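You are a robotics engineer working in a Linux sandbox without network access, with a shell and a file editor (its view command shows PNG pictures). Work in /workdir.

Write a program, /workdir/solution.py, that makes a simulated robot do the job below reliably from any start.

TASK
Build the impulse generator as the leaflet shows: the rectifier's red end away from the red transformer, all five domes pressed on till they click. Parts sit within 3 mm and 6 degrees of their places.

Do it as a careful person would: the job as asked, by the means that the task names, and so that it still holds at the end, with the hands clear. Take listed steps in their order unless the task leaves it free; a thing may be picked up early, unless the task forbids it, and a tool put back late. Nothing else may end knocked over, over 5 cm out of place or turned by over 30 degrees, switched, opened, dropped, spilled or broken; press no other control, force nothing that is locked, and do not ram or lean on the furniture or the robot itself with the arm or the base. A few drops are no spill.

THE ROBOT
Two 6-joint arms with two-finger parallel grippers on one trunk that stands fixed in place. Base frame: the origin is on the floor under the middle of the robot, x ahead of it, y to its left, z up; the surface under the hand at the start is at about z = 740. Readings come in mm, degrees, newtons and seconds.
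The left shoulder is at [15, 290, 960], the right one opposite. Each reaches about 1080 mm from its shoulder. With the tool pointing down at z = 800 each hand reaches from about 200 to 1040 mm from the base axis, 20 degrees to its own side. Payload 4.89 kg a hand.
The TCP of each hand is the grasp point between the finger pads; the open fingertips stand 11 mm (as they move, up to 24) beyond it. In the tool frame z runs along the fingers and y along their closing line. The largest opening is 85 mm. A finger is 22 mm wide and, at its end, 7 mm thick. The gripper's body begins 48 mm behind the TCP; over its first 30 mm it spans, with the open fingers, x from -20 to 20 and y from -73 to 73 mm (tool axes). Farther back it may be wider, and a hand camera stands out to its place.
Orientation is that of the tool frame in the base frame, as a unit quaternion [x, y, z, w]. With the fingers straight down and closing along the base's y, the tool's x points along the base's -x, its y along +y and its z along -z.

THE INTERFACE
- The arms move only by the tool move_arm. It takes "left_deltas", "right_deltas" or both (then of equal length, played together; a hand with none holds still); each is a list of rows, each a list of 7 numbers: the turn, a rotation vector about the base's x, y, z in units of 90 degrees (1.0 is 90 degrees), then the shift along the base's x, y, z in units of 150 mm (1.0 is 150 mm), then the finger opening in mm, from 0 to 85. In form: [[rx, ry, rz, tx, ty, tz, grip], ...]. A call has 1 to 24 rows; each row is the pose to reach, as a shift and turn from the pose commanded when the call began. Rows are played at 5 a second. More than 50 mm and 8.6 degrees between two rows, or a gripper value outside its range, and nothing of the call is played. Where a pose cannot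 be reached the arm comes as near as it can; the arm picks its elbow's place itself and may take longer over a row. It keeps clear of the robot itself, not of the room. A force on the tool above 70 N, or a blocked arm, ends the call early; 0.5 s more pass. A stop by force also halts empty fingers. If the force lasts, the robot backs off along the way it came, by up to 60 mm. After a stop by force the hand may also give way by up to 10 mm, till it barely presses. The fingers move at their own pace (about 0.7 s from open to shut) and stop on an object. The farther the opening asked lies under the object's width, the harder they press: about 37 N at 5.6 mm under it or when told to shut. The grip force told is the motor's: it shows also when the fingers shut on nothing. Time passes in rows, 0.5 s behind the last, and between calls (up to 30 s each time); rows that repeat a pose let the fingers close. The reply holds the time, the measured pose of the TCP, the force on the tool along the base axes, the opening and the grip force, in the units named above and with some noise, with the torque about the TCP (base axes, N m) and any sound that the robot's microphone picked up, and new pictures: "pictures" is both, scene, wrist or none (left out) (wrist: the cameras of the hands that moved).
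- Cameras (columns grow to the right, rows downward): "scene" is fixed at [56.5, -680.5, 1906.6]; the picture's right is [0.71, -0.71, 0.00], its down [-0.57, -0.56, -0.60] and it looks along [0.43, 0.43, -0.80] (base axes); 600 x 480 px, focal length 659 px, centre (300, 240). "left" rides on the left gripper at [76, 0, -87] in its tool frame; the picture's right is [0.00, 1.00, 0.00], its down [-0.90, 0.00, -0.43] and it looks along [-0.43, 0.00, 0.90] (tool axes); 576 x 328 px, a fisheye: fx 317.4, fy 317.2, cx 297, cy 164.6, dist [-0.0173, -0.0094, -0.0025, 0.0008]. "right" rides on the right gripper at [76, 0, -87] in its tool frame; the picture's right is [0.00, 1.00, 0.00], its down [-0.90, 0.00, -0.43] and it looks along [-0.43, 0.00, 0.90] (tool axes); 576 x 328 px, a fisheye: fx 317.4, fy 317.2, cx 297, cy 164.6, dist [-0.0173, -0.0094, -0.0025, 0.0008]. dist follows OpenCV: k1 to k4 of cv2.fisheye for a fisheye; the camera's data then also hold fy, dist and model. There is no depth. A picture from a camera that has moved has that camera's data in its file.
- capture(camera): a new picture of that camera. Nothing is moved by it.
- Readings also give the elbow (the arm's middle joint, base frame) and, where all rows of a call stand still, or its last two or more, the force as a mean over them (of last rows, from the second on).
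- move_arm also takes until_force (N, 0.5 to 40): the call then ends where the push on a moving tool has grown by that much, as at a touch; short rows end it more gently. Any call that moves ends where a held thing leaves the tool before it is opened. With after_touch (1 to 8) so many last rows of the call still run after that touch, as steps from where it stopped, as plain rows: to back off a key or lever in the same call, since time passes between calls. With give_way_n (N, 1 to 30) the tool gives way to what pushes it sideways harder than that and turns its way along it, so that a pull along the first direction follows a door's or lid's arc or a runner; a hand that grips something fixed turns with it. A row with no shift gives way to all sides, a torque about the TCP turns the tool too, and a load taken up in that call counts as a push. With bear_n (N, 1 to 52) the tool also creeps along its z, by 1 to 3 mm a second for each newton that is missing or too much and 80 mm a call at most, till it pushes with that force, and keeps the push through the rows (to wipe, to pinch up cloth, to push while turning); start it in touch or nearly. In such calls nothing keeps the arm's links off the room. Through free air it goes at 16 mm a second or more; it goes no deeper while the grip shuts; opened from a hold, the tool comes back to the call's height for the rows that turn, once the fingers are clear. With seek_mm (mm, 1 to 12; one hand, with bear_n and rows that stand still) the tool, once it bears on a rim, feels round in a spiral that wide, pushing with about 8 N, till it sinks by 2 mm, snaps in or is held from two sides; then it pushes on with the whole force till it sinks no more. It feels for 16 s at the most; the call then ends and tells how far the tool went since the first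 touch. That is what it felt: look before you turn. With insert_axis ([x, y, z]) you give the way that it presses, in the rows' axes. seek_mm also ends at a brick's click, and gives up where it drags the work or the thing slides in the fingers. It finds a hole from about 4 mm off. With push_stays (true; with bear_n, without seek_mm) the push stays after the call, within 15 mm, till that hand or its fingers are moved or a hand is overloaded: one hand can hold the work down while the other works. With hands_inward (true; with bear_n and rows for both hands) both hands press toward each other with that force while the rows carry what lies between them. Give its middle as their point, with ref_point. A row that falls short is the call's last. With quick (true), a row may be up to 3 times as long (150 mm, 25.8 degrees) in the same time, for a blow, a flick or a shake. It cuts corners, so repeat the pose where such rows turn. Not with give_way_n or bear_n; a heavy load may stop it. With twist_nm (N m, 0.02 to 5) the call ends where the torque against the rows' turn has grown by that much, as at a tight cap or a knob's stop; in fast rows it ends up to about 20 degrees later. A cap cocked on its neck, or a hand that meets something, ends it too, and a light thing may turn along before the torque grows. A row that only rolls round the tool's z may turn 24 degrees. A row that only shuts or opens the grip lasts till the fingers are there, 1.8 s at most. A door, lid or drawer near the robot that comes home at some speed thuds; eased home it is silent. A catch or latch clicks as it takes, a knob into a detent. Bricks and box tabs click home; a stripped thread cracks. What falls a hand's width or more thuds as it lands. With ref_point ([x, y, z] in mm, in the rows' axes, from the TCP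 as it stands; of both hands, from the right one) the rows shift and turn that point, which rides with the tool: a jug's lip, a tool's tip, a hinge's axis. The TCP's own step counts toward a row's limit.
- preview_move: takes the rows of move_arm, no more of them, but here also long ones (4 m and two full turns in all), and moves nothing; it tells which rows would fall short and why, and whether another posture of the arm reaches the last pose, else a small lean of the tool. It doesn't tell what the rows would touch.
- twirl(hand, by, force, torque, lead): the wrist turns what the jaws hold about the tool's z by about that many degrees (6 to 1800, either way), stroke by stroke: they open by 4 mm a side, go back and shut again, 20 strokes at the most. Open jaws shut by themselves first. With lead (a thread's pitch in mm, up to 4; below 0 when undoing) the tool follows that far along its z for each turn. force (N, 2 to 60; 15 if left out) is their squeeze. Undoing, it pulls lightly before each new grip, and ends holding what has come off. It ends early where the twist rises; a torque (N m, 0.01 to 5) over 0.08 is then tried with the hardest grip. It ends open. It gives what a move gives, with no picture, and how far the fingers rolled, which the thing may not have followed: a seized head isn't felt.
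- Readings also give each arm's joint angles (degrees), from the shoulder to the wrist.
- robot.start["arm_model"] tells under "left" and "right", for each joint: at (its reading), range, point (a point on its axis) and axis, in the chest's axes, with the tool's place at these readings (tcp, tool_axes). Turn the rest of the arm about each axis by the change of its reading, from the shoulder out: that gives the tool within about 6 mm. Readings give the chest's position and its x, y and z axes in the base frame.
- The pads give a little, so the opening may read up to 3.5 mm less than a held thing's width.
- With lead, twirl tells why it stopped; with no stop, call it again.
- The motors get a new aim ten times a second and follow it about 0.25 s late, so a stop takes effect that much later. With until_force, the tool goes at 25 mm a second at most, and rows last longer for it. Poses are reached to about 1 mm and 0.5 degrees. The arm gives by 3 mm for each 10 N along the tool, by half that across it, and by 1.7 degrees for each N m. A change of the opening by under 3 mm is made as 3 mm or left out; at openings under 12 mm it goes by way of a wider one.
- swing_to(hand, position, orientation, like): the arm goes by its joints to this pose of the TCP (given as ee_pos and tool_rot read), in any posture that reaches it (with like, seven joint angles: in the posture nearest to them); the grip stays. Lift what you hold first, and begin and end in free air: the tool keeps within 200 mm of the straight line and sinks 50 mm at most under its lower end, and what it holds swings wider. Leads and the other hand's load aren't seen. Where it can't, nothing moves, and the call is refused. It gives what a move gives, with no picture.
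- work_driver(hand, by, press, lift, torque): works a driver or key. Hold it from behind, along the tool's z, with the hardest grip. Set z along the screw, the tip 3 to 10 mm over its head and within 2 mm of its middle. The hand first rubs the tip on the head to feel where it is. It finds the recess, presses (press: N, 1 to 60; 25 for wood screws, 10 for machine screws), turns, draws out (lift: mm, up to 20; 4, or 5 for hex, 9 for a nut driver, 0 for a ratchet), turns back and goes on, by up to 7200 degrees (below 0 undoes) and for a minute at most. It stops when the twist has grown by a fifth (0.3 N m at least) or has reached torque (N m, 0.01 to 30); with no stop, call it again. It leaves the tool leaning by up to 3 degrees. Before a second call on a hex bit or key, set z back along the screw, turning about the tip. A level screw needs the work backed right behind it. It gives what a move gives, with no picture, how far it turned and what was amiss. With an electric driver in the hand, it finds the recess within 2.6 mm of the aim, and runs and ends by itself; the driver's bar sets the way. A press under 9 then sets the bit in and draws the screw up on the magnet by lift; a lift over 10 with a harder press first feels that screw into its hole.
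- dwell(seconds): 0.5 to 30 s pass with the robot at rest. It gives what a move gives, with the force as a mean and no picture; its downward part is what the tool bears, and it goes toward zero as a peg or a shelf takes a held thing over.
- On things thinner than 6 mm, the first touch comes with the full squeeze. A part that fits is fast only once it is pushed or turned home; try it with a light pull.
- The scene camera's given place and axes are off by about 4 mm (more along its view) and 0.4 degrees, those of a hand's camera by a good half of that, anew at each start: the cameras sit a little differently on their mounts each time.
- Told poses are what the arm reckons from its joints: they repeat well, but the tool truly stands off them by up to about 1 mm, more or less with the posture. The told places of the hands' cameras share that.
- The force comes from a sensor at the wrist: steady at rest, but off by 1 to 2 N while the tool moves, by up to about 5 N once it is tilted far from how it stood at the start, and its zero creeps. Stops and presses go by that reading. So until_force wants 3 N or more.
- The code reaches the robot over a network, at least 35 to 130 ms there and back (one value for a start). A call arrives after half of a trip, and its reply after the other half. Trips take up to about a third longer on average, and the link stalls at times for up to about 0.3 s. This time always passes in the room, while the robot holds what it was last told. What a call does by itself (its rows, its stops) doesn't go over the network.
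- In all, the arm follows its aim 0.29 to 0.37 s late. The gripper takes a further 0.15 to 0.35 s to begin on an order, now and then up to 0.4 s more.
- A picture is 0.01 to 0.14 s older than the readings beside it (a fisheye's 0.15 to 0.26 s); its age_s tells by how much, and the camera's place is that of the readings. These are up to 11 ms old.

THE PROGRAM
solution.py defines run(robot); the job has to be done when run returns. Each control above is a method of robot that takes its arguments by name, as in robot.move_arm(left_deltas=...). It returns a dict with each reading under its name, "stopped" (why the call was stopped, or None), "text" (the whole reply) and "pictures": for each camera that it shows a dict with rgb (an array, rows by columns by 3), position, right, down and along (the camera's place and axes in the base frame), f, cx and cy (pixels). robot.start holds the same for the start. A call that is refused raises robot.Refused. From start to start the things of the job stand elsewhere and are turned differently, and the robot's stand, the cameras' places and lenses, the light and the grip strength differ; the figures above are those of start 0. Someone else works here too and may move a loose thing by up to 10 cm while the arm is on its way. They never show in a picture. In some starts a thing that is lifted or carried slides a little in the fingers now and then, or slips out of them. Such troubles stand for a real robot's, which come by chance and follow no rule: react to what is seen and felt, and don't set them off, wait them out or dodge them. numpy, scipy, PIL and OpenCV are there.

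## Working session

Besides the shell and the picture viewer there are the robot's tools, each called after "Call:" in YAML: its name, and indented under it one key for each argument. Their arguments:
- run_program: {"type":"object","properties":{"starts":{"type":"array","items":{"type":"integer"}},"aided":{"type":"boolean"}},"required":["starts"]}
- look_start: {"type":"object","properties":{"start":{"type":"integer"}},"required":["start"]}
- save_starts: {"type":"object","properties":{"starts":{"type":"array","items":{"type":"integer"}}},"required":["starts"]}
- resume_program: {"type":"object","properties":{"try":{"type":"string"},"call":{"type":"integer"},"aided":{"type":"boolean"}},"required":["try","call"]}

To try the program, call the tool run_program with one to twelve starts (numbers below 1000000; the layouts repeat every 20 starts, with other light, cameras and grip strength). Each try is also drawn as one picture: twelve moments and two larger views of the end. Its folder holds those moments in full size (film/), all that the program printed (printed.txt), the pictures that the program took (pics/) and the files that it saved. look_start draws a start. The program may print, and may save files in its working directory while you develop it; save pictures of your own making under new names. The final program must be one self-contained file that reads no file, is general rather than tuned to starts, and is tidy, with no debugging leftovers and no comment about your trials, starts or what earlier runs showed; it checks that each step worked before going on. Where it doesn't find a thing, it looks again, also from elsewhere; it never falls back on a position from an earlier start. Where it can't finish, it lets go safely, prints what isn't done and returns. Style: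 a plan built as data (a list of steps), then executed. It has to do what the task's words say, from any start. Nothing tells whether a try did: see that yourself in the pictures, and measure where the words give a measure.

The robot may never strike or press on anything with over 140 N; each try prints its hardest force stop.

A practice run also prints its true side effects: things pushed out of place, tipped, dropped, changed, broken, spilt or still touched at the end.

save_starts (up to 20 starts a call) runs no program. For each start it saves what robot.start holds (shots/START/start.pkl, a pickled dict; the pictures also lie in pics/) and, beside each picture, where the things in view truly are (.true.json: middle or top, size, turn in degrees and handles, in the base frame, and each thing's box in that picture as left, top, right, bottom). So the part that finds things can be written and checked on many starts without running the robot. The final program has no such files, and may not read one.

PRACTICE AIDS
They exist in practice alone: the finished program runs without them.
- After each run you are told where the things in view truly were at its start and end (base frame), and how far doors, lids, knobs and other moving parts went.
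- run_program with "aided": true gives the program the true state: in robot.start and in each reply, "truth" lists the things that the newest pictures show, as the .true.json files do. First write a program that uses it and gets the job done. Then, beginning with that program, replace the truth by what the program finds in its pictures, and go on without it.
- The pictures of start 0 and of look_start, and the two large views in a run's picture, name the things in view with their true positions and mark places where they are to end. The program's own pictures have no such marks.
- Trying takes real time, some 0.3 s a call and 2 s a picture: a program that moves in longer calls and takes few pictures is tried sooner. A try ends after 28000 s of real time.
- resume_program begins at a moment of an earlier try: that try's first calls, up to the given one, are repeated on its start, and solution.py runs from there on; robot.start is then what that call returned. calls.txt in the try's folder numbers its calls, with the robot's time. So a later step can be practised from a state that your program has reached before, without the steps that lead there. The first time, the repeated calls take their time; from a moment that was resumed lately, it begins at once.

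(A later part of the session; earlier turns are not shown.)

```bash
cd /workdir && cat src/40_find.py
```

```text
# ------------------------------------------------------------------ finding things

CELL = 3.0
AREA = np.array([[240.0, -700.0], [1110.0, 630.0]])     # where things may stand
TABLE = 740.0
LYING = turn(Y * 90)                                    # lays a shape's z along x


class Overview:
    """Several pictures laid onto level planes and averaged, paint by paint."""

    def __init__(self, pictures):
        self.pictures, self.layers, self.maps = pictures, {}, {}
        steps = [np.arange(low, high, CELL) for low, high in AREA.T]
        self.places = np.stack(np.meshgrid(*steps, [TABLE], indexing='ij'), -1)[:, :, 0]

    def layer(self, height):
        """For each picture: the cells that it shows at this height, their pixels and weights."""
        if height not in self.layers:
            points, self.layers[height] = self.places.reshape(-1, 3) + Z * height, []
            for picture in self.pictures:
                steep = unit(place_of(picture.pose) - points)[:, 2]
                cells = np.flatnonzero(steep > 0.68)
                pixels = picture.project(points[cells])
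                shown = picture.shows(points[cells], pixels)
                columns, rows = np.rint(pixels[shown]).astype(np.int16).T
                self.layers[height].append((cells[shown], rows, columns, steep[cells[shown]] ** 2))
        return self.layers[height]

    def map(self, paint, height):
        if (paint, height) not in self.maps:
            total, weight = np.zeros((2, self.places.size // 3), np.float32)
            for picture, (cells, rows, columns, weights) in zip(self.pictures, self.layer(height)):
                total[cells] += picture.paint(paint)[rows, columns] * weights / 255
                weight[cells] += weights
            self.maps[paint, height] = (total / (weight + 1e-3)).reshape(self.places.shape[:2])
        return self.maps[paint, height]

    def mean(self, paint, height, spots, yaw=0.0):
        """For each cell, the paint's share at these spots around it."""
        cells = np.rint(apply(turn(Z * yaw), spots)[:, :2] / CELL).astype(int)
        reach = np.abs(cells).max()
        kernel = np.zeros((2 * reach + 1,) * 2, np.float32)
        np.add.at(kernel, tuple((cells + reach).T), 1 / len(cells))
        return cv2.filter2D(self.map(paint, height), -1, kernel, borderType=cv2.BORDER_CONSTANT)

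    def within(self, pose, low, high):
        """Which cells lie in a rectangle of this pose's frame."""
        local = apply(inverse(pose), self.places)[..., :2]
        return ((local > low) & (local < high)).all(-1)

    def peaks(self, scorer, yaws, count=1, allowed=True):
        """The best places and yaws by the scorer, as poses on the table with their scores."""
        scores = np.array([scorer(yaw) for yaw in yaws])
        best, found = np.where(allowed, scores.max(0), -np.inf), []
        for _ in range(count):
            cell = np.unravel_index(best.argmax(), best.shape)
            yaw = yaws[scores[(slice(None), *cell)].argmax()]
            found.append((shift(self.places[cell]) @ turn(Z * yaw), best[cell]))
            best[length(self.places - self.places[cell]) < 22] = -np.inf
        return found

    def best_views(self, place, count=6):
        shown = [picture for picture in self.pictures if picture.shows(place[None])[0]
                 and unit(place_of(picture.pose) - place)[2] > 0.62]
        return sorted(shown, key=lambda picture: length(place_of(picture.pose) - place))[:count]


def patch(half_x, half_y, x=0.0, y=0.0, step=CELL):
    return block((x - half_x, y - half_y, 0), (x + half_x, y + half_y, 0), step)


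def circle(radius, colour):
    return ring(radius, 0, CELL)[:, :3] + post(colour)


def find_plate(view):
    def scorer(yaw):
        rings = sum(view.mean(colour, 16, circle(28.5, colour), yaw)
                    for colour in ('yellow', 'blue', 'brown'))
        return (rings + view.mean('grey', 16, patch(90, 144, step=9), yaw)
                + view.mean('red', 16, circle(20, 'red'), yaw)) / 5

    pose, score = view.peaks(scorer, np.arange(-180, 180, 4))[0]
    if score > 0.4:
        pose = Match(SHAPES['plate'], view.pictures).refine(
            shift(Z * PLATE_THICK) @ pose, (5, 5, 0, 0, 0, 3), reaches=(6, 4, 3))
        return Thing('plate', pose)


def find_table(view, plate):
    """The corners of the green top round the plate."""
    green = cv2.erode((view.map('table', 0) > 0.7).astype(np.uint8), np.ones((3, 3), np.uint8))
    patches = cv2.connectedComponents(green, connectivity=4)[1]
    around = patches[view.within(plate.pose, (-150, -200), (150, 200))]
    places = view.places[patches == np.bincount(around, around > 0).argmax(), :2]
    return np.array([places.min(0), places.max(0)])


def find_rack(view):
    def scorer(yaw):
        return (view.mean('wood', 8, patch(92, 52, step=6), yaw)
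                - view.mean('wood', 8, frame_of(101, 61, 0, 6)[:, :3], yaw))

    pose, score = view.peaks(scorer, np.arange(-90, 90, 4))[0]
    if score > 0.35:
        match = Match(SHAPES['rack'], view.best_views(place_of(pose)))
        return Thing('rack', match.refine(pose, (5, 5, 0, 0, 0, 3), reaches=(5, 3, 2)))


def find_leaflet(view):
    ends = np.vstack([patch(0, 9, 8, y) for y in (-228, 228)])

    def scorer(yaw):
        face = sum(view.mean('table', height, patch(0, 204, height * 143 / 265), yaw)
                   for height in (16, 88))
        return (view.mean('table', 8, patch(3, 204, -10), yaw) - face
                + view.mean('table', 16, ends, yaw) / 2
                + view.mean('grey', 88, patch(0, 204, 88 * 143 / 265), yaw) / 2)

    pose, score = view.peaks(scorer, np.arange(-45, 46, 2))[0]
    if score > 0.9:
        match = Match(SHAPES['leaflet'], view.pictures)
        return Thing('leaflet', match.refine(pose, (5, 5, 0, 0, 0, 2), reaches=(8, 5, 3)))


def likely_places(view, shape, rest, count, allowed):
    """Where the overview has the paints that the shape shows when it rests so."""
    points, paints = shape.patches(apply(inverse(rest), Z * 5000))
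    groups = {paint: apply(rest, points[paints == paint]) for paint in set(paints)}
    points, _, paints = shape.skin
    for paint in set(paints) - set(groups) - {'', 'grey'}:
        groups[paint] = apply(rest, points[paints == paint] * (0.4, 0.4, 1))
    around = patch(66, 66)
    gaps = cKDTree(apply(rest, shape.hull) * (1, 1, 0)).query(around)[0]
    halo = around[(gaps > 6) & (gaps < 10)]

    def contrast(paint, spots, yaw):
        height = 8 * round(spots[:, 2].mean() / 8)
        return view.mean(paint, height, spots, yaw) - 0.7 * view.mean(paint, height, halo, yaw)

    yaws = [0] if abs(rest[2, 2]) > 0.9 else np.arange(0, 360, 15)
    peaks = view.peaks(lambda yaw: sum(contrast(*group, yaw) for group in groups.items()),
                       yaws, count, allowed)
    return [pose @ rest for pose, score in peaks if score > 0.25]


def fit_resting(name, pose, match, reach):
    """The pose of a part that rests within about this reach of the given pose."""
    if name in STICKS:
        middle = shift(place_of(pose))
        yaws = range(-18, 19, 6) if reach > 5 else (-6, 0, 6)
        trials = [middle @ turn(Z * yaw) @ inverse(middle) @ pose for yaw in yaws]
        pose = match.search(trials, grid(reach, 1.5))
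        return match.refine(pose, (3, 3, 3, 0, 6, 5), pose @ inverse(LYING), (4, 3, 2, 1.5))
    pose = match.refine(match.search([pose], grid(reach, 1.5)), (3, 3, 0, 0, 0, 0), reaches=(3, 2))
    if name != DOME:
        pose = max((pose @ turn(Z * yaw) for yaw in range(-45, 45, 5)),
                   key=lambda trial: match.edge_scores(trial, grid(0.5, 0.5)).max())
    return match.refine(pose, (2, 2, 0, 0, 0, 5 * (name != DOME)), reaches=(2, 1.5, 1.5))


def overlap(first, second):
    """Whether two parts would have to stand in each other."""
    return any(a.shape.contains(apply(inverse(a.pose), b.hull)).mean() > 0.06
               for a, b in ((first, second), (second, first)))


def find_parts(view, wanted, bench):
    """The loose parts that the overview shows, and the places that call for a closer look.

    The plainer a part looks, the later it is sought, so that it isn't taken for another.
    """
    found, doubts = [], []
    free = view.within(np.eye(4), bench.table[0] - 25, bench.table[1] + 25)
    free &= ~view.within(bench.leaflet.pose, (-10, -215), (290, 215))
    raised = view.within(bench.plate.pose, (-115, -170), (115, 170))
    low = ~view.within(bench.plate.pose, (-105, -160), (105, 160))
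    if bench.rack:
        raised |= view.within(bench.rack.pose, (-105, -65), (105, 65))
    for name in (*COLUMNS, CUP, *STICKS, DOME):
        shape, count, trials = SHAPES[name], wanted[name], []
        rests = [(np.eye(4), low)]
        if name in STICKS:
            rests = [(shift(Z * 10) @ LYING, low), (shift(Z * 23) @ LYING, raised)]
        for rest, cells in rests if count else ():
            for pose in likely_places(view, shape, rest, count + (6 if shape.inside else 3),
                                      cells & free):
                match = Match(shape, view.best_views(apply(pose, shape.middle)), bench.built + found)
                if match.paint_scores(pose)[0] > 0.2:
                    pose = fit_resting(name, pose, match, 3)
                    trials.append((match.likeness(pose), Thing(name, pose)))
        sure = True
        for likeness, thing in sorted(trials, key=lambda trial: -trial[0]):
            if any(overlap(thing, other) for other in found + bench.built):
                continue
            if count and likeness > 0.33:
                found.append(thing)
                free &= length((view.places - thing.middle)[..., :2]) > shape.radius + 8
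                count, sure = count - 1, likeness > 0.45
            if (count and likeness <= 0.33 or not sure) and likeness > 0.22:
                doubts.append((likeness, thing.middle))
    return found, [place for _, place in sorted(doubts, key=lambda doubt: -doubt[0])]
```

```bash
cd /workdir && cat src/50_hand.py src/60_plan.py src/70_bench.py
```

```text
# ------------------------------------------------------------------ the hands

CRUISE = TABLE + 215        # a load at this height clears everything but the leaflet
HIGH = TABLE + 310          # and the hand at this height clears that too


class Setback(Exception):
    """Something didn't go as planned; the step has to be taken up afresh."""


class Hand:
    """One arm, moved by absolute poses of its tool."""

    def __init__(self, robot, side):
        self.robot, self.side, self.camera = robot, side, Camera()
        self.sign = 1 if side == 'left' else -1
        self.home = tool_pose((430, 480 * self.sign, HIGH))
        self.reply, self.heard, self.grip = robot.start, '', 85.0
        self.aim = self.tool
        self.load, self.hold = None, None       # the part in the fingers and its pose there
        model = robot.start['arm_model'][side]
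        chest = shift(robot.start['chest position'])
        chest[:3, :3] = np.transpose(robot.start['chest axes'])
        points, axes = apply(chest, model['point']), np.array(model['axis']) @ chest[:3, :3].T
        self.shoulder = points[0]
        self.stretch = sum(length(np.cross(points[b] - points[a], axes[1]))
                           for a, b in ((1, 3), (3, 4)))
        self.sidestep = (points[5] - points[0]) @ axes[1]
        self.wrist_link = abs((points[6] - points[5]) @ axes[5])
        self.tool_link = abs((apply(chest, model['tcp']) - points[5]) @ axes[6])

    def reading(self, name):
        return np.array(self.reply[f'{self.side}_{name}'], float)

    @property
    def tool(self):
        pose = shift(self.reading('ee_pos'))
        pose[:3, :3] = Rotation.from_quat(self.reading('tool_rot')).as_matrix()
        return pose

    @property
    def opening(self):
        return float(self.reading('grip_width'))

    def wrist(self, tool):
        """The wrist's three joints, from the tool back, and the way that the arm points."""
        outer = place_of(tool) - self.tool_link * tool[:3, 2]
        ahead = outer - self.shoulder
        way = heading(ahead) - math.degrees(math.asin(np.clip(self.sidestep / length(ahead[:2]), -1, 1)))
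        across = turn(Z * way)[:3, 1]
        inner = outer - self.wrist_link * unit(np.cross(tool[:3, 2], across))
        return np.array([outer, inner, inner - self.sidestep * across]), way

    def strain(self, tool):
        """How awkward this pose is for the arm: 0 at best, infinite out of reach."""
        joints, way = self.wrist(tool)
        spare = self.stretch - length(joints[2] - self.shoulder)
        yaw, off = yaw_and_swing(tool)
        if (not 14 < spare < 590 or max(abs(yaw), abs(yaw - way)) > 155 or length(off) > 55
                or tool[1, 3] * self.sign < -270):
            return math.inf
        return (length(off) / 20) ** 2 + ((yaw - way) / 110) ** 2 + 10 / spare

    def within_reach(self, tool):
        """The pose, drawn toward the shoulder as far as it has to be."""
        back = unit((self.shoulder - place_of(tool)) * (1, 1, 0))
        poses = (shift(back * distance) @ tool for distance in range(0, 400, 15))
        return next((pose for pose in poses if self.strain(pose) < math.inf), self.home)

    def play(self, poses, **options):
        """One call through these poses. False if it ended early or fell short."""
        start = self.aim
        rows = [[*rotation_vector(pose @ inverse(start)) / 90,
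                 *(place_of(pose) - place_of(start)) / 150, self.grip] for pose in poses]
        self.reply = self.robot.move_arm(**{f'{self.side}_deltas': np.array(rows).tolist()}, **options)
        text = self.reply['text']
        self.heard += ''.join(line for line in text.splitlines() if line.startswith('heard'))
        done = not self.reply['stopped'] and 'out of reach' not in text
        if done:
            self.aim = poses[-1]
        elif 'lies on the row' in text:
            way = place_of(poses[-1]) - place_of(start)
            gone = (place_of(self.tool) - place_of(start)) @ way / max(way @ way, 1e-6)
            self.aim = between(start, poses[-1], gone)
        else:
            self.aim = self.tool
        return done

    def move(self, *goals, rest=0):
        """Goes through free air in straight legs that begin and end gently."""
        poses = []
        for start, goal in zip((self.aim, *goals), goals):
            rows = max(length(place_of(goal) - place_of(start)) / 45,
                       length(np.subtract(*(np.r_[yaw_and_swing(p)] for p in (start, goal)))) / 8)
            ramp = [0.25, 0.6] if rows > 1.7 else [0.5] if rows > 0.3 else []
            shares = np.cumsum(ramp + [1] * math.ceil(max(rows - 2 * sum(ramp), 0.1)) + ramp[::-1])
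            poses += [between(start, goal, share) for share in shares / shares[-1] if rows > 0.003]
        poses += [goals[-1]] * rest
        for first in range(0, len(poses), 24):
            if not self.play(poses[first:first + 24]):
                raise Setback(f'the {self.side} arm was stopped: {self.reply["stopped"]}')

    def feel(self, goal, force, step):
        """Goes slowly toward the goal till something is touched. True if it was."""
        rows = min(math.ceil(length(place_of(goal) - place_of(self.aim)) / step + 0.01), 24)
        return not self.play([between(self.aim, goal, (k + 1) / rows) for k in range(rows)],
                             until_force=force)

        self.grip = float(opening)
        self.play([self.aim] * 4)

    def look(self, *goals):
        """Goes by these poses, comes to rest and takes a picture."""
        self.move(*goals, rest=2)
        astray = length(place_of(self.tool) - place_of(self.aim)) > 1.2
        self.aim = between(self.aim, self.tool, 1.0 if astray else 0.4)
        data = self.robot.capture(camera=self.side)['pictures'][self.side]
        return Picture(data, self.camera, self.tool, self.opening)


# ------------------------------------------------------------------ choosing grips and ways

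BODY_BOXES = np.array([((-32, -42, -100), (32, 42, -60)), ((-60, -44, -200), (44, 44, -90)),
                       ((44, -24, -125), (105, 24, -66))], float)
CORNERS = np.array(list(itertools.product((0, 1), repeat=3)))
WIDTHS = {**dict.fromkeys(COLUMNS, 36.0), 'tail resistor': 34.0, CUP: 42.0, DOME: 42.0,
          **dict.fromkeys(STICKS, 18.0)}


def way_in(tool):
    """The pose from which the open fingers slide round a part: up, but along the pads."""
    return shift(20 * unit(Z - tool[2, 1] * tool[:3, 1])) @ tool


def hover(tool):
    """The pose over a grip from which the camera sees the part well."""
    return at_height(way_in(tool), max(TABLE + 145, tool[2, 3] + 65))


class Room:
    """What a hand has to keep clear of."""

    def __init__(self, hulls):
        self.points = np.vstack(hulls)
        self.tree = cKDTree(self.points)

    def gap(self, hand, tool, opening, closed=None, axial=1.0):
        """The room left round the hand and the wrist, up to 25 mm.

        Room ahead of the fingers counts axial times, since heights are known better.
        """
        boxes = np.concatenate([finger_boxes(opening, closed), BODY_BOXES])
        low, high = boxes[:, 0], boxes[:, 1]
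        lowest = apply(tool, low[:, None] + CORNERS * (high - low)[:, None])[..., 2].min()
        if lowest < TABLE + 1:
            return lowest - TABLE - 1
        local = apply(inverse(tool), self.points)
        local = local[((local > low.min(0) - 25) & (local < high.max(0) + 25)).all(1), None]
        beyond = np.maximum(low - local, local - high - 0.75 * Z)
        gaps = length(np.maximum(beyond, 0) * (1, 1, axial)) + np.minimum(beyond.max(-1), 0)
        joints, _ = hand.wrist(tool)
        forearm = joints[2] + 250 * unit(hand.shoulder + 100 * Z - joints[2])
        links = np.linspace(joints, np.vstack([joints[1:], forearm]), 6).reshape(-1, 3)
        return min(gaps.min(initial=25), self.tree.query(links)[0].min() - 55)

    def load_gap(self, thing):
        return self.tree.query(thing.hull[::3], distance_upper_bound=40)[0].min()

    def entry(self, hand, tool, width, leeway=0.0):
        """The cost of bringing the fingers round a part here, and the opening for that."""
        best, tool = (math.inf, None), shift(Z * leeway) @ tool
        for slack in (2.5, 4.5, 7.0):
            opening, gap = width + 2 * slack, 1.5 * slack
            for pose in (tool, way_in(tool), between(way_in(tool), hover(tool), 0.4), hover(tool)):
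                gap = min(gap, self.gap(hand, pose, opening, width, axial=8) + leeway)
                if gap < 1:
                    return best
            best = min(best, (10 / min(gap, 10) - 1, opening), key=lambda option: option[0])
            if gap < 1.5 * slack:
                break
        return best

    def route(self, hand, goal):
        """The poses by which the hand gets to the goal: up, across and down."""
        def clear(pose):
            if hand.strain(pose) == math.inf or self.gap(hand, pose, max(hand.opening, hand.grip)) < 8:
                return False
            return not hand.load or self.load_gap(Thing(hand.load.name, pose @ hand.hold)) > 10

        start = hand.aim
        if length((place_of(goal) - place_of(start))[:2]) < 60:
            if all(clear(between(start, goal, share)) for share in np.linspace(0.1, 1, 10)):
                return [goal]
        for height, back in itertools.product((CRUISE, HIGH + 40), (0, 90, 180, 300)):
            first, last = (at_height(pose, max(height, pose[2, 3])) for pose in (start, goal))
            drawn = [shift(-X * min(back, max(pose[0, 3] - 400, 0))) @ pose for pose in (first, last)]
            poses = [first, *(drawn if back else ()), last]
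            if all(clear(between(a, b, share)) for a, b in zip(poses, poses[1:])
                   for share in np.linspace(0, 1, 15)[1:-1]):
                return poses + [goal]
        raise Setback('there is no free way for the hand')


def grips(thing):
    """The tool poses that would grip the part, each with its cost."""
    tip = fingertip(WIDTHS[thing.name])
    if thing.name in STICKS:
        for yaw, lean, roll, along, bite in itertools.product(
                (0, 180), (-24, -12, 0, 12, 24), range(-36, 37, 12), range(-18, 19, 9), (7, 4.5, 2)):
            frame = thing.pose @ inverse(LYING) @ shift(X * along) @ turn(X * roll)
            yield ((along / 12) ** 2 + ((7 - bite) / 2.5) ** 2,
                   frame @ tool_pose((0, 0, 0), yaw, lean) @ shift(Z * (bite - tip)))
        return
    for yaw, lean in itertools.product(range(-150, 151, 10), (-24, -12, 0, 8, 16, 24, 32)):
        slant = math.radians(abs(lean))
        lowest = tip * math.cos(slant) + 11 * math.sin(slant)
        height = 75 if thing.name in COLUMNS else lowest + (6 if thing.name == CUP else 2)
        yield 0.0, tool_pose(place_of(thing.pose) + Z * height, yaw, lean)


def alike(name, pose):
    """The poses in which the part does as well as in this one."""
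    if name in STICKS:
        ends = (0,) if name == 'rectifier stick' else (0, 180)
        return [pose @ turn(X * end) @ turn(Z * spin) for end in ends for spin in range(-48, 49, 12)]
    return [pose @ turn(Z * yaw) for yaw in range(0, 360, 10 if name == DOME else 90)]


@dataclass
class Choice:
    """A hand's pose at one end of a move, with the opening to come or leave with."""
    cost: float
    hand: Hand = None
    tool: np.ndarray = None
    opening: float = None


def full_strain(hand, tool):
    strain = hand.strain(tool)
    return strain if strain == math.inf or hand.strain(at_height(tool, CRUISE)) < math.inf else math.inf


def choose_release(hand, name, hold, goals, room, limit=math.inf, leeway=0.0):
    """The best way to bring a part that is held so to one of the goals (cost, pose)."""
    best, to_tool = Choice(limit), inverse(hold)
    options = [(cost + full_strain(hand, goal @ to_tool), goal @ to_tool)
               for cost, goal in goals if cost < limit]
    for cost, tool in sorted(options, key=lambda option: option[0]):
        if cost >= best.cost:
            break
        squeeze, opening = room.entry(hand, tool, WIDTHS[name], leeway)
        if cost + squeeze < best.cost:
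            best = Choice(cost + squeeze, hand, tool, opening)
    return best


def choose_grip(hands, thing, room, goals=None, settled=None):
    """The best grip on the part, with which it can be brought to one of the goals if any.

    A settled hand is over the part already and would rather not turn.
    """
    options = []
    for (cost, tool), hand in itertools.product(grips(thing), hands):
        if settled:
            cost += angle_between(tool, hand.aim) / 100 if hand is settled else 2
        options.append((cost + full_strain(hand, tool), hand, tool))
    best, tried = Choice(30.0), 0
    for cost, hand, tool in sorted(options, key=lambda option: option[0]):
        if cost >= best.cost or (best.hand and tried > 40):
            break
        squeeze, opening = room.entry(hand, tool, WIDTHS[thing.name])
        cost += squeeze
        if goals and cost < best.cost:
            hold, tried = inverse(tool) @ thing.pose, tried + 1
            release = choose_release(hand, thing.name, hold, goals, room, best.cost - cost)
            cost += release.cost if release.hand else math.inf
        if cost < best.cost:
            best = Choice(cost, hand, tool, opening)
    return best


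# ------------------------------------------------------------------ the bench

SEATS = {'socket': 6.0, 'transformer': 90.6, **dict.fromkeys(COLUMNS, 84.6), CUP: 26.0}
STICK_SEAT = 19.0           # a stick's axis over the foot of its cups
KIT = Counter({**dict.fromkeys(COLUMNS + STICKS, 1), CUP: 5, DOME: 5})


def seat_on(name, bases):
    """The pose of a part that sits on these parts; a stick's red end points to the second."""
    if name in STICKS:
        first, second = (place_of(base.pose) for base in bases)
        return shift((first + second) / 2 + Z * STICK_SEAT) @ turn(Z * heading(second - first)) @ LYING
    return bases[0].pose @ shift(Z * SEATS[bases[0].name])


class Bench:
    """What is known of the things on the table."""

    def __init__(self, plate, table, leaflet, rack):
        self.plate, self.table, self.leaflet, self.rack = plate, table, leaflet, rack
        self.towers = {colour: [Thing('transformer' if colour == 'red' else 'socket',
                                      plate.pose @ shift(post(colour)))] for colour in POSTS}
        self.bridges, self.loose, self.clicked = [], [], set()

    @property
    def built(self):
        return sum(self.towers.values(), []) + self.bridges

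    @property
    def wanted(self):
        return KIT - Counter(thing.name for thing in self.built)

    def ground(self, place):
        """The height of what lies under this place: the plate, the rack's board or the table."""
        for thing, half, top in ((self.plate, PLATE_HALF, PLATE_THICK), (self.rack, (95, 55), 8)):
            if thing and (np.abs(apply(inverse(thing.pose), place)[:2]) < half).all():
                return TABLE + top
        return TABLE

    def finished_towers(self):
        """The towers as they will stand, for keeping clear of them."""
        parts, cups = [], {}
        for colour, (base, *_) in self.towers.items():
            for name in (CUP, DOME) if colour == 'red' else (COLUMNS[0], CUP, DOME):
                base = Thing(name, seat_on(name, [base]))
                parts.append(base)
            cups[colour] = parts[-2]
        return parts + [Thing(STICKS[0], seat_on(STICKS[0], [cups[colour] for colour in track]))
                        for track in TRACKS]

    def bases(self, posts):
        return [self.towers[colour][-1] for colour in posts]

    def add(self, thing, posts):
        (self.bridges if thing.name in STICKS else self.towers[posts[0]]).append(thing)

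    def match(self, thing, pictures, extra=()):
        others = [other for other in (*self.built, *self.loose, *extra)
                  if other is not thing and other.name != 'socket']
        return Match(thing.shape, pictures, others)

    def room(self, without=(), extra=()):
        """Everything but the given things, with a wall for what stands on the next table."""
        things = [self.plate, self.leaflet, self.rack, *self.built, *self.loose, *extra]
        side = self.table[1, 1] + 75
        wall = block((self.table[0, 0], side, TABLE), (self.table[1, 0], side, TABLE + 170), 15)
        return Room([wall] + [thing.hull for thing in things if thing and thing not in without])

    def parking(self, thing):
        """Poses on the bare table, clear of the towers to come, each with its cost."""
        room = self.room([thing], self.finished_towers())
        spots = block((*self.table[0] + 50, TABLE), (*self.table[1] - 50, TABLE), 12)
        spots = spots[apply(inverse(self.leaflet.pose), spots)[:, 0] < -30]
        heights = room.points[:, 2] - TABLE
        gaps, tall_gaps = (cKDTree(room.points[(heights >= low) & (heights < 150), :2])
                           .query(spots[:, :2])[0] for low in (0, 60))
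        costs = (120 / np.clip(gaps, 1, 60) + 300 / np.clip(tall_gaps, 1, 140)
                 + length(spots - place_of(self.plate.pose)) / 400)
        costs[gaps < thing.shape.radius + 16] = math.inf
        goals = []
        for _ in range(8):
            spot, cost = spots[costs.argmin()], costs.min()
            costs[length(spots - spot) < 60] = math.inf
            for yaw in range(0, 360, 30):
                pose = shift(spot) @ turn(Z * yaw)
                if thing.name in STICKS:
                    pose = pose @ shift(Z * 9) @ LYING
                gap = room.load_gap(Thing(thing.name, pose))
                spins = range(-36, 37, 18) if thing.name in STICKS else [0]
                if cost < math.inf and gap > 14:
                    goals += [(cost + 30 / min(gap, 30) - 1, pose @ turn(Z * spin)) for spin in spins]
        least = min([cost for cost, _ in goals], default=0)
        return [(cost - least, pose) for cost, pose in goals]
```

```bash
cd /workdir && cat src/80_job.py
```

```text
# ------------------------------------------------------------------ the work

SWEEP = [(420, 400, -12), (420, 130, -12), (600, 130, -5), (790, 130, 6), (790, 400, 6), (600, 400, -5)]
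LEEWAY = {**dict.fromkeys(COLUMNS + STICKS, 6.0), CUP: 4.0, DOME: 4.5}   # less than a part stands proud
PROBES = [(0, 0, 0), (1.1, 0, 0), (-1.1, 0, 0), (0, 1.1, 0), (0, -1.1, 0), (0, 0, 3), (0, 0, -3),
          (1.4, 1.4, 0), (-1.4, -1.4, 0), (1.4, -1.4, 0), (-1.4, 1.4, 0)]


def pad_frame(hold):
    """In the tool: a frame on the held part's axis between the pads, its z along that axis."""
    axis = unit(hold[:3, 2] * (1, 0, 1))
    frame = shift(place_of(hold) + hold[:3, 2] * ((8 * Z - place_of(hold)) @ hold[:3, 2]))
    frame[:3, :3] = np.column_stack([np.cross(Y, axis), Y, axis])
    return frame


def centred(hold):
    """The hold once the pads have pushed the part into their middle."""
    frame = pad_frame(hold)
    squared = turn(swing(hold[:3, 2], frame[:3, 2]))
    return shift(place_of(frame) * (1, 0, 1)) @ squared @ shift(-place_of(frame)) @ hold


class Builder:
    def __init__(self, robot):
        self.hands = [Hand(robot, side) for side in ('left', 'right')]
        self.bench, self.sweeps = None, 0

    # ---- getting about

    def send_home(self, hand):
        if length(place_of(hand.aim) - place_of(hand.home)) > 30:
            hand.move(*(self.bench.room().route(hand, hand.home) if self.bench else [hand.home]))

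    def route(self, hand, goal):
        """Gets the other hand out of the way and gives this hand's way to the goal."""
        for other in self.hands:
            if other is not hand:
                self.send_home(other)
        return self.bench.room().route(hand, goal) if self.bench else [goal]

    # ---- looking

    def sweep(self):
        """Pictures of the whole table, from other places at each call."""
        forward, yaw = [(0, 0), (50, 25), (-40, -25)][self.sweeps % 3]
        self.sweeps += 1
        pictures = []
        for hand in self.hands:
            self.send_home(hand)
        for hand in self.hands:
            hand.grip = 85.0
            own = [hand.look(hand.within_reach(tool_pose((x + forward, y * hand.sign, HIGH), yaw, lean)))
                   for x, y, lean in SWEEP]
            if self.sweeps == 1:
                hand.camera.balance(own)
            pictures += own
            hand.move(hand.home)
        return pictures

    def set_up(self):
        """Finds the fixed things, and by the plate how the cameras sit on the hands."""
        pictures = []
        for _ in range(3):
            pictures += self.sweep()
            view = Overview(pictures)
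            plate, leaflet = find_plate(view), find_leaflet(view)
            if plate and leaflet:
                break
        else:
            raise Setback('the plate or the leaflet is not to be seen')
        self.bench = Bench(plate, find_table(view, plate), leaflet, find_rack(view))
        for hand in self.hands:
            for yaw, height in ((70 * hand.sign, 235), (0, 205), (-70 * hand.sign, 235)):
                tool = tool_pose((*place_of(plate.pose)[:2], TABLE + height), yaw, -8)
                pictures.append(hand.look(*self.route(hand, hand.within_reach(tool))))
        plate.pose = Match(plate.shape, pictures, self.bench.towers['red']).refine(
            plate.pose, (5, 5, 0, 0, 0, 3), reaches=(6, 4, 3, 2, 1.5, 1.5),
            cameras=[hand.camera for hand in self.hands])
        self.bench = Bench(plate, self.bench.table, leaflet, self.bench.rack)
        self.take_stock(pictures)

    def peer(self, place):
        """A picture of this place from as near as a hand gets, if any does."""
        room = self.bench.room()
        for height, yaw in itertools.product((160, 215), (0, 60, -60)):
            tools = [(hand, hand.within_reach(tool_pose((*place[:2], TABLE + height), yaw)))
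                     for hand in self.hands]
            hand, tool = min(tools, key=lambda pair: length(place_of(pair[1]) - place)
                             + 10 * pair[0].strain(pair[1]))
            if full_strain(hand, tool) < math.inf and room.gap(hand, tool, 85) > 15:
                return [hand.look(*self.route(hand, tool))]
        return []

    def take_stock(self, pictures):
        """Finds the loose parts; looks closer where in doubt, and again where some are missing."""
        bench = self.bench
        for attempt in range(4):
            bench.loose, doubts = find_parts(Overview(pictures), bench.wanted, bench)
            if doubts and attempt % 2 == 0:
                pictures = pictures + sum((self.peer(place) for place in doubts[:4]), [])
            elif len(bench.loose) < bench.wanted.total() and attempt < 2:
                pictures = pictures + self.sweep()
            else:
                break

    def side_view(self, hand, thing, above):
        """For the parts that one picture leaves in doubt: a pose that sees them from the side."""
        room, pivot = self.bench.room(), shift(thing.middle)
        for rise, angle in itertools.product((0, 40), (90, 60, 40)):
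            poses = [shift(Z * rise) @ pivot @ turn(Z * sign * angle) @ inverse(pivot) @ above
                     for sign in (-1, 1) if thing.name in (*STICKS, DOME)]
            for pose in sorted(poses, key=hand.strain):
                if (full_strain(hand, pose) < math.inf and room.gap(hand, pose, hand.grip) > 12
                        and abs(yaw_and_swing(pose)[0] - yaw_and_swing(above)[0]) < 120):
                    return [pose]
        return []

    def look_closely(self, thing, pictures):
        """Sees exactly where a loose part is."""
        match = self.bench.match(thing, pictures)
        pose = max((fit_resting(thing.name, thing.pose, match, reach) for reach in (3, 12)),
                   key=match.likeness)
        if match.likeness(pose) < 0.4:
            raise Setback(f'the {thing.name} is not where it was')
        height = self.bench.ground(place_of(pose)) + 9
        if thing.name in STICKS and abs(pose[2, 3] - height) < 2.5 and abs(pose[2, 2]) < 0.085:
            flat = shift((*place_of(pose)[:2], height)) @ turn(Z * heading(pose[:3, 2]))
            pose = match.refine(flat @ LYING, (2, 2, 0, 0, 0, 3), flat, (2, 1.5))
        thing.pose = pose

    def check_hold(self, hand, picture):
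        """Sees how the part lies in the fingers by now. True if it has slid."""
        name, tool = hand.load.name, picture.tool
        match, frame = Match(hand.load.shape, [picture]), tool @ pad_frame(hand.hold)
        spin, tilt = 2 * (name in (*COLUMNS, CUP)), 4 * (name != DOME)
        before = match.refine(tool @ hand.hold, (0, 0.4, 0, 0, 0, 0), frame)
        steady = match.search([before], grid(2, 0.5, [tool[:3, 0]]))
        steady = match.refine(steady, (0.5, 0.3, 0.15, 0, 0, spin), frame)
        tilts = range(-3 * tilt, 3 * tilt + 1, 4)
        slid = match.search([frame @ turn(Y * angle) @ inverse(frame) @ before for angle in tilts],
                            np.arange(-6, 14, 0.7)[:, None] * -Z)
        slid = match.refine(slid, (0.15, 0.3, 0.5, 0, tilt / 8, spin), frame)
        has_slid = (match.edge_scores(slid)[0] > match.edge_scores(steady)[0] + 0.08
                    and max(length(place_of(slid - before)), angle_between(slid, before) / 2) > 2.5)
        pose = slid if has_slid else steady
        if match.likeness(pose) < 0.3:
            raise Setback(f'the {name} is not to be seen in the fingers')
        hand.hold = inverse(tool) @ pose
        return has_slid

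    # ---- handling

    def pick(self, thing, goals):
        """Takes the part so that it can be brought to one of the goals. None if no hand can."""
        room, width = self.bench.room([thing]), WIDTHS[thing.name]
        choice = choose_grip(self.hands, thing, room, goals)
        for _ in range(3):
            if not choice.hand:
                return None
            hand = choice.hand
            hand.grip = choice.opening
            views = self.side_view(hand, thing, hover(choice.tool)) + [hover(choice.tool)]
            self.look_closely(thing, [hand.look(*self.route(hand, view)) for view in views])
            choice = choose_grip(self.hands, thing, room, goals, settled=hand)
            if choice.hand is hand and angle_between(choice.tool, hand.aim) < 35:
                break
        else:
            raise Setback(f'no steady grip on the {thing.name} was found')
        if hand.grip != choice.opening:
            hand.set_grip(choice.opening)
        hand.move(*self.route(hand, hover(choice.tool)))
        if hand.feel(way_in(choice.tool), 7, 10) or hand.feel(choice.tool, 7, 4):
            raise Setback(f'the fingers met something on their way to the {thing.name}')
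        hand.set_grip(width - 8)
        if abs(hand.opening - width) > 3:
            hand.set_grip(choice.opening)
            raise Setback(f'the fingers missed the {thing.name}')
        self.bench.loose.remove(thing)
        hand.load, hand.hold = thing, centred(inverse(hand.tool) @ thing.pose)
        return hand

    def plan_release(self, hand, goals):
        choice = choose_release(hand, hand.load.name, hand.hold, goals, self.bench.room(), leeway=1.5)
        if not choice.hand:
            raise Setback(f'the {hand.load.name} cannot be put down as it is held')
        return choice

    def lower(self, hand, tool):
        """Lets the held part down. True if it got as deep as this pose of the tool has it."""
        above = shift(Z * 22) @ tool
        hand.move(at_height(above, max(hand.aim[2, 3], above[2, 3])), above, rest=1)
        touched = hand.feel(shift(Z * -6) @ tool, 5, 3)
        if abs(hand.opening - WIDTHS[hand.load.name]) > 4 or not touched:
            raise Setback(f'the {hand.load.name} met nothing where it was to stand')
        home = hand.tool[2, 3] - tool[2, 3] < LEEWAY[hand.load.name]
        hand.move(at_height(hand.aim, hand.tool[2, 3] if home else above[2, 3]), rest=1)
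        return home

    def let_go(self, hand, choice):
        """Opens the fingers and backs off; gives the part and a picture of it."""
        thing, hand.load = hand.load, None
        thing.pose = choice.tool @ hand.hold
        hand.set_grip(choice.opening)
        return thing, hand.look(way_in(hand.aim), hover(hand.aim))

    def set_down(self, hand):
        """Puts the held part onto a free place on the table."""
        goals = self.bench.parking(hand.load)
        for _ in range(3):
            above = hover(self.plan_release(hand, goals).tool)
            picture = hand.look(*self.route(hand, above))
            self.check_hold(hand, picture)
            spot = (above @ hand.hold)[:2, 3]
            near = [length(pose[:2, 3] - spot) < 30 for _, pose in goals]
            choice = self.plan_release(hand, list(itertools.compress(goals, near)))
            hand.move(*self.route(hand, hover(choice.tool)))
            if self.lower(hand, choice.tool):
                self.bench.loose.append(self.let_go(hand, choice)[0])
                return
            goals = [goal for goal, taken in zip(goals, near) if not taken]
        raise Setback(f'no free place for the {hand.load.name} was found')

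    def move_aside(self, thing):
        hand = self.pick(thing, self.bench.parking(thing))
        if hand:
            self.set_down(hand)
        return bool(hand)

    def clear_the_way(self):
        """Moves the parts that the towers would stand on or shut in."""
        bench, towers = self.bench, self.bench.finished_towers()

        def cost(thing, extra=()):
            return choose_grip(self.hands, thing, bench.room([thing], extra)).cost

        site = Room([tower.hull for tower in towers])
        near = [thing for thing in bench.loose if site.tree.query(thing.middle)[0] < 110]
        blocking = [thing for thing in near
                    if site.load_gap(thing) < 10 or cost(thing, towers) > cost(thing) + 2]
        for thing in sorted(blocking, key=cost):
            self.move_aside(thing)

    def fetch(self, name, goals):
        """Takes up a part of this name, after moving it or its neighbours if no grip will do."""
        def cost(part):
            return choose_grip(self.hands, part, self.bench.room([part]), goals).cost

        shifted = []
        while True:
            parts = [thing for thing in self.bench.loose if thing.name == name]
            if not parts:
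                raise Setback(f'no {name} is to be seen')
            thing = min(parts, key=cost) if len(parts) > 1 else parts[0]
            hand = self.pick(thing, goals)
            if hand:
                return hand
            near = sorted(self.bench.loose, key=lambda other: length(other.middle - thing.middle))
            shifted.append(next((other for other in near[:4]
                                 if other not in shifted and self.move_aside(other)), None))
            if not shifted[-1] or len(shifted) > 3:
                raise Setback(f'the {name} cannot be gripped')

    def viewpoint(self, hand, tool):
        """A pose near this one from which the camera sees past the held part to its seat."""
        room, sides = self.bench.room(), [(-10, 65), (-10, -65)]
        back, across = unit(tool[:3, 0] * (1, 1, 0)), unit(tool[:3, 1] * (1, 1, 0))
        for height, (x, y) in itertools.product(
                (45, 70), sides if hand.load.name in STICKS else [(-25, 0), (0, 45), (0, -45)]):
            pose = shift(back * x + across * y + Z * height) @ tool
            if (full_strain(hand, pose) < math.inf and room.gap(hand, pose, hand.opening) > 8
                    and room.load_gap(Thing(hand.load.name, pose @ hand.hold)) > 10):
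                return pose
        return shift(Z * 45) @ tool

    # ---- the steps of the plan

    def fit(self, step):
        """Brings the step's part onto its post or posts."""
        bench, bases = self.bench, self.bench.bases(step.posts)

        def goals():
            return [(0.0, pose) for pose in alike(step.part, seat_on(step.part, bases))]

        hand = self.fetch(step.part, goals())
        probes = iter(PROBES)
        for _ in PROBES:
            planned = self.plan_release(hand, goals()).tool
            picture = hand.look(*self.route(hand, self.viewpoint(hand, planned)))
            if self.check_hold(hand, picture):
                probes = iter(PROBES)
            held = Thing(step.part, picture.tool @ hand.hold)
            for base in bases:
                match = bench.match(base, [picture], [held])
                base.pose = match.refine(base.pose, (1.2, 1.2, 0, 0, 0, base.name in (*COLUMNS, CUP)))
            choice = self.plan_release(hand, [
                (angle_between(pose @ inverse(hand.hold), planned) / 20, pose) for _, pose in goals()])
            hand.move(*self.route(hand, shift(Z * 45) @ choice.tool))
            hand.heard, pivot = '', shift(place_of(choice.tool @ hand.hold))
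            x, y, yaw = next(probes)
            if self.lower(hand, pivot @ nudge((x, y, 0, 0, 0, yaw)) @ inverse(pivot) @ choice.tool):
                break
        else:
            raise Setback(f'the {step.part} does not go home')
        thing, picture = self.let_go(hand, choice)
        if not self.sits(step, [picture]):
            raise Setback(f'the {step.part} does not sit as it should')
        if 'snap' in hand.heard:
            bench.clicked.add(step.posts)

    def sits(self, step, pictures):
        """Whether the pictures show the step's part in its place; if so it counts as built."""
        bases = self.bench.bases(step.posts)
        thing = Thing(step.part, seat_on(step.part, bases))
        match = self.bench.match(thing, pictures)
        match.others = [other for other in match.others if step.part in STICKS or other not in bases]
        pose = fit_resting(step.part, thing.pose, match, 1.5)
        if match.likeness(pose) < (0.65 if step.part == DOME else 0.35) or length(place_of(pose) - place_of(thing.pose)) > 4:
            return False
        self.bench.add(Thing(step.part, pose), step.posts)
        return True

    def press(self, step):
        """Presses a dome with the shut fingertips, harder and harder, till it clicks."""
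        if step.posts in self.bench.clicked:
            return
        dome, = self.bench.bases(step.posts)
        room, top = self.bench.room([dome]), apply(dome.pose, Z * dome.shape.top)
        tools = [tool_pose(top, yaw, lean) @ shift(Z * -fingertip(0))
                 for yaw in range(-90, 91, 15) for lean in (0, 6, 12)]
        hand, tool = min(
            ((hand, tool) for hand in self.hands for tool in tools if room.gap(hand, tool, 0) > 8),
            key=lambda pair: full_strain(*pair) + length(yaw_and_swing(pair[1])[1]) / 6
            + 0.5 * (length(place_of(pair[0].aim) - top) > 200))
        hand.grip, hand.heard = 0.0, ''
        hand.move(*self.route(hand, hover(tool)))
        hand.set_grip(0)
        hand.move(shift(Z * 14) @ tool, rest=3)
        unloaded = hand.reading('wrist_force')
        if not hand.feel(shift(Z * -8) @ tool, 5, 3):
            raise Setback('the fingers found no dome to press')
        while ('snap' not in hand.heard and length(hand.reading('wrist_force') - unloaded) < 52
               and hand.tool[2, 3] > tool[2, 3] - 6 and hand.aim[2, 3] > tool[2, 3] - 35):
            hand.move(shift(Z * -3.5) @ hand.aim, rest=1)
        hand.move(hover(tool))
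        if 'snap' not in hand.heard:
            raise Setback('the dome did not click')
        self.bench.clicked.add(step.posts)

    # ---- going through with it

    def free_hands(self):
        """Puts down what is still held and lifts the hands clear."""
        for hand in self.hands:
            if hand.load and hand.opening < WIDTHS[hand.load.name] - 5:
                hand.load = None
            if hand.aim[2, 3] < CRUISE - 5:
                hand.move(way_in(hand.aim), at_height(way_in(hand.aim), max(CRUISE, hand.aim[2, 3] + 20)))
            if hand.load:
                self.set_down(hand)

    def carry_out(self, step):
        """Does the step; after a setback it sorts out the hands, looks round and tries again."""
        for attempt in range(6):
            try:
                if attempt:
                    self.free_hands()
                    pictures = self.sweep()
                    if step.action is Builder.fit and self.sits(step, pictures):
                        return self.take_stock(pictures)
                    self.take_stock(pictures)
                if attempt or step is PLAN[0]:
                    self.clear_the_way()
                return step.action(self, step)
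            except Setback as setback:
                print(f'{step}: {setback}')
        raise Setback('it was tried six times')

    def withdraw(self):
        self.free_hands()
        for hand in self.hands:
            self.send_home(hand)


@dataclass(frozen=True)
class Step:
    action: object
    part: str
    posts: tuple

    def __str__(self):
        return f'{self.action.__name__} the {self.part} at {" and ".join(self.posts)}'


PLAN = [
    Step(Builder.fit, 'support insulator', ('brown',)),
    Step(Builder.fit, 'blue capacitor', ('blue',)),
    Step(Builder.fit, 'tail resistor', ('white',)),
    Step(Builder.fit, 'yellow capacitor', ('yellow',)),
    *(Step(Builder.fit, CUP, (colour,)) for colour in POSTS),
    Step(Builder.fit, 'rectifier stick', ('red', 'brown')),
    Step(Builder.fit, 'green resistor', ('brown', 'blue')),
    Step(Builder.fit, 'spark gap tube', ('blue', 'white')),
    Step(Builder.fit, 'orange resistor', ('white', 'yellow')),
    *(Step(action, DOME, (colour,)) for colour in POSTS for action in (Builder.fit, Builder.press)),
]


def run(robot):
    builder, left = Builder(robot), list(PLAN)
    try:
        builder.set_up()
        while left:
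            builder.carry_out(left[0])
            left.pop(0)
    except (Setback, robot.Refused) as reason:
        print(f'Stopping: {reason}. Not done:', *left, sep='\n  ')
    try:
        builder.withdraw()
    except (Setback, robot.Refused) as reason:
        print(f'The hands are not clear: {reason}')
    if not left:
        print('The impulse generator is built.')
```

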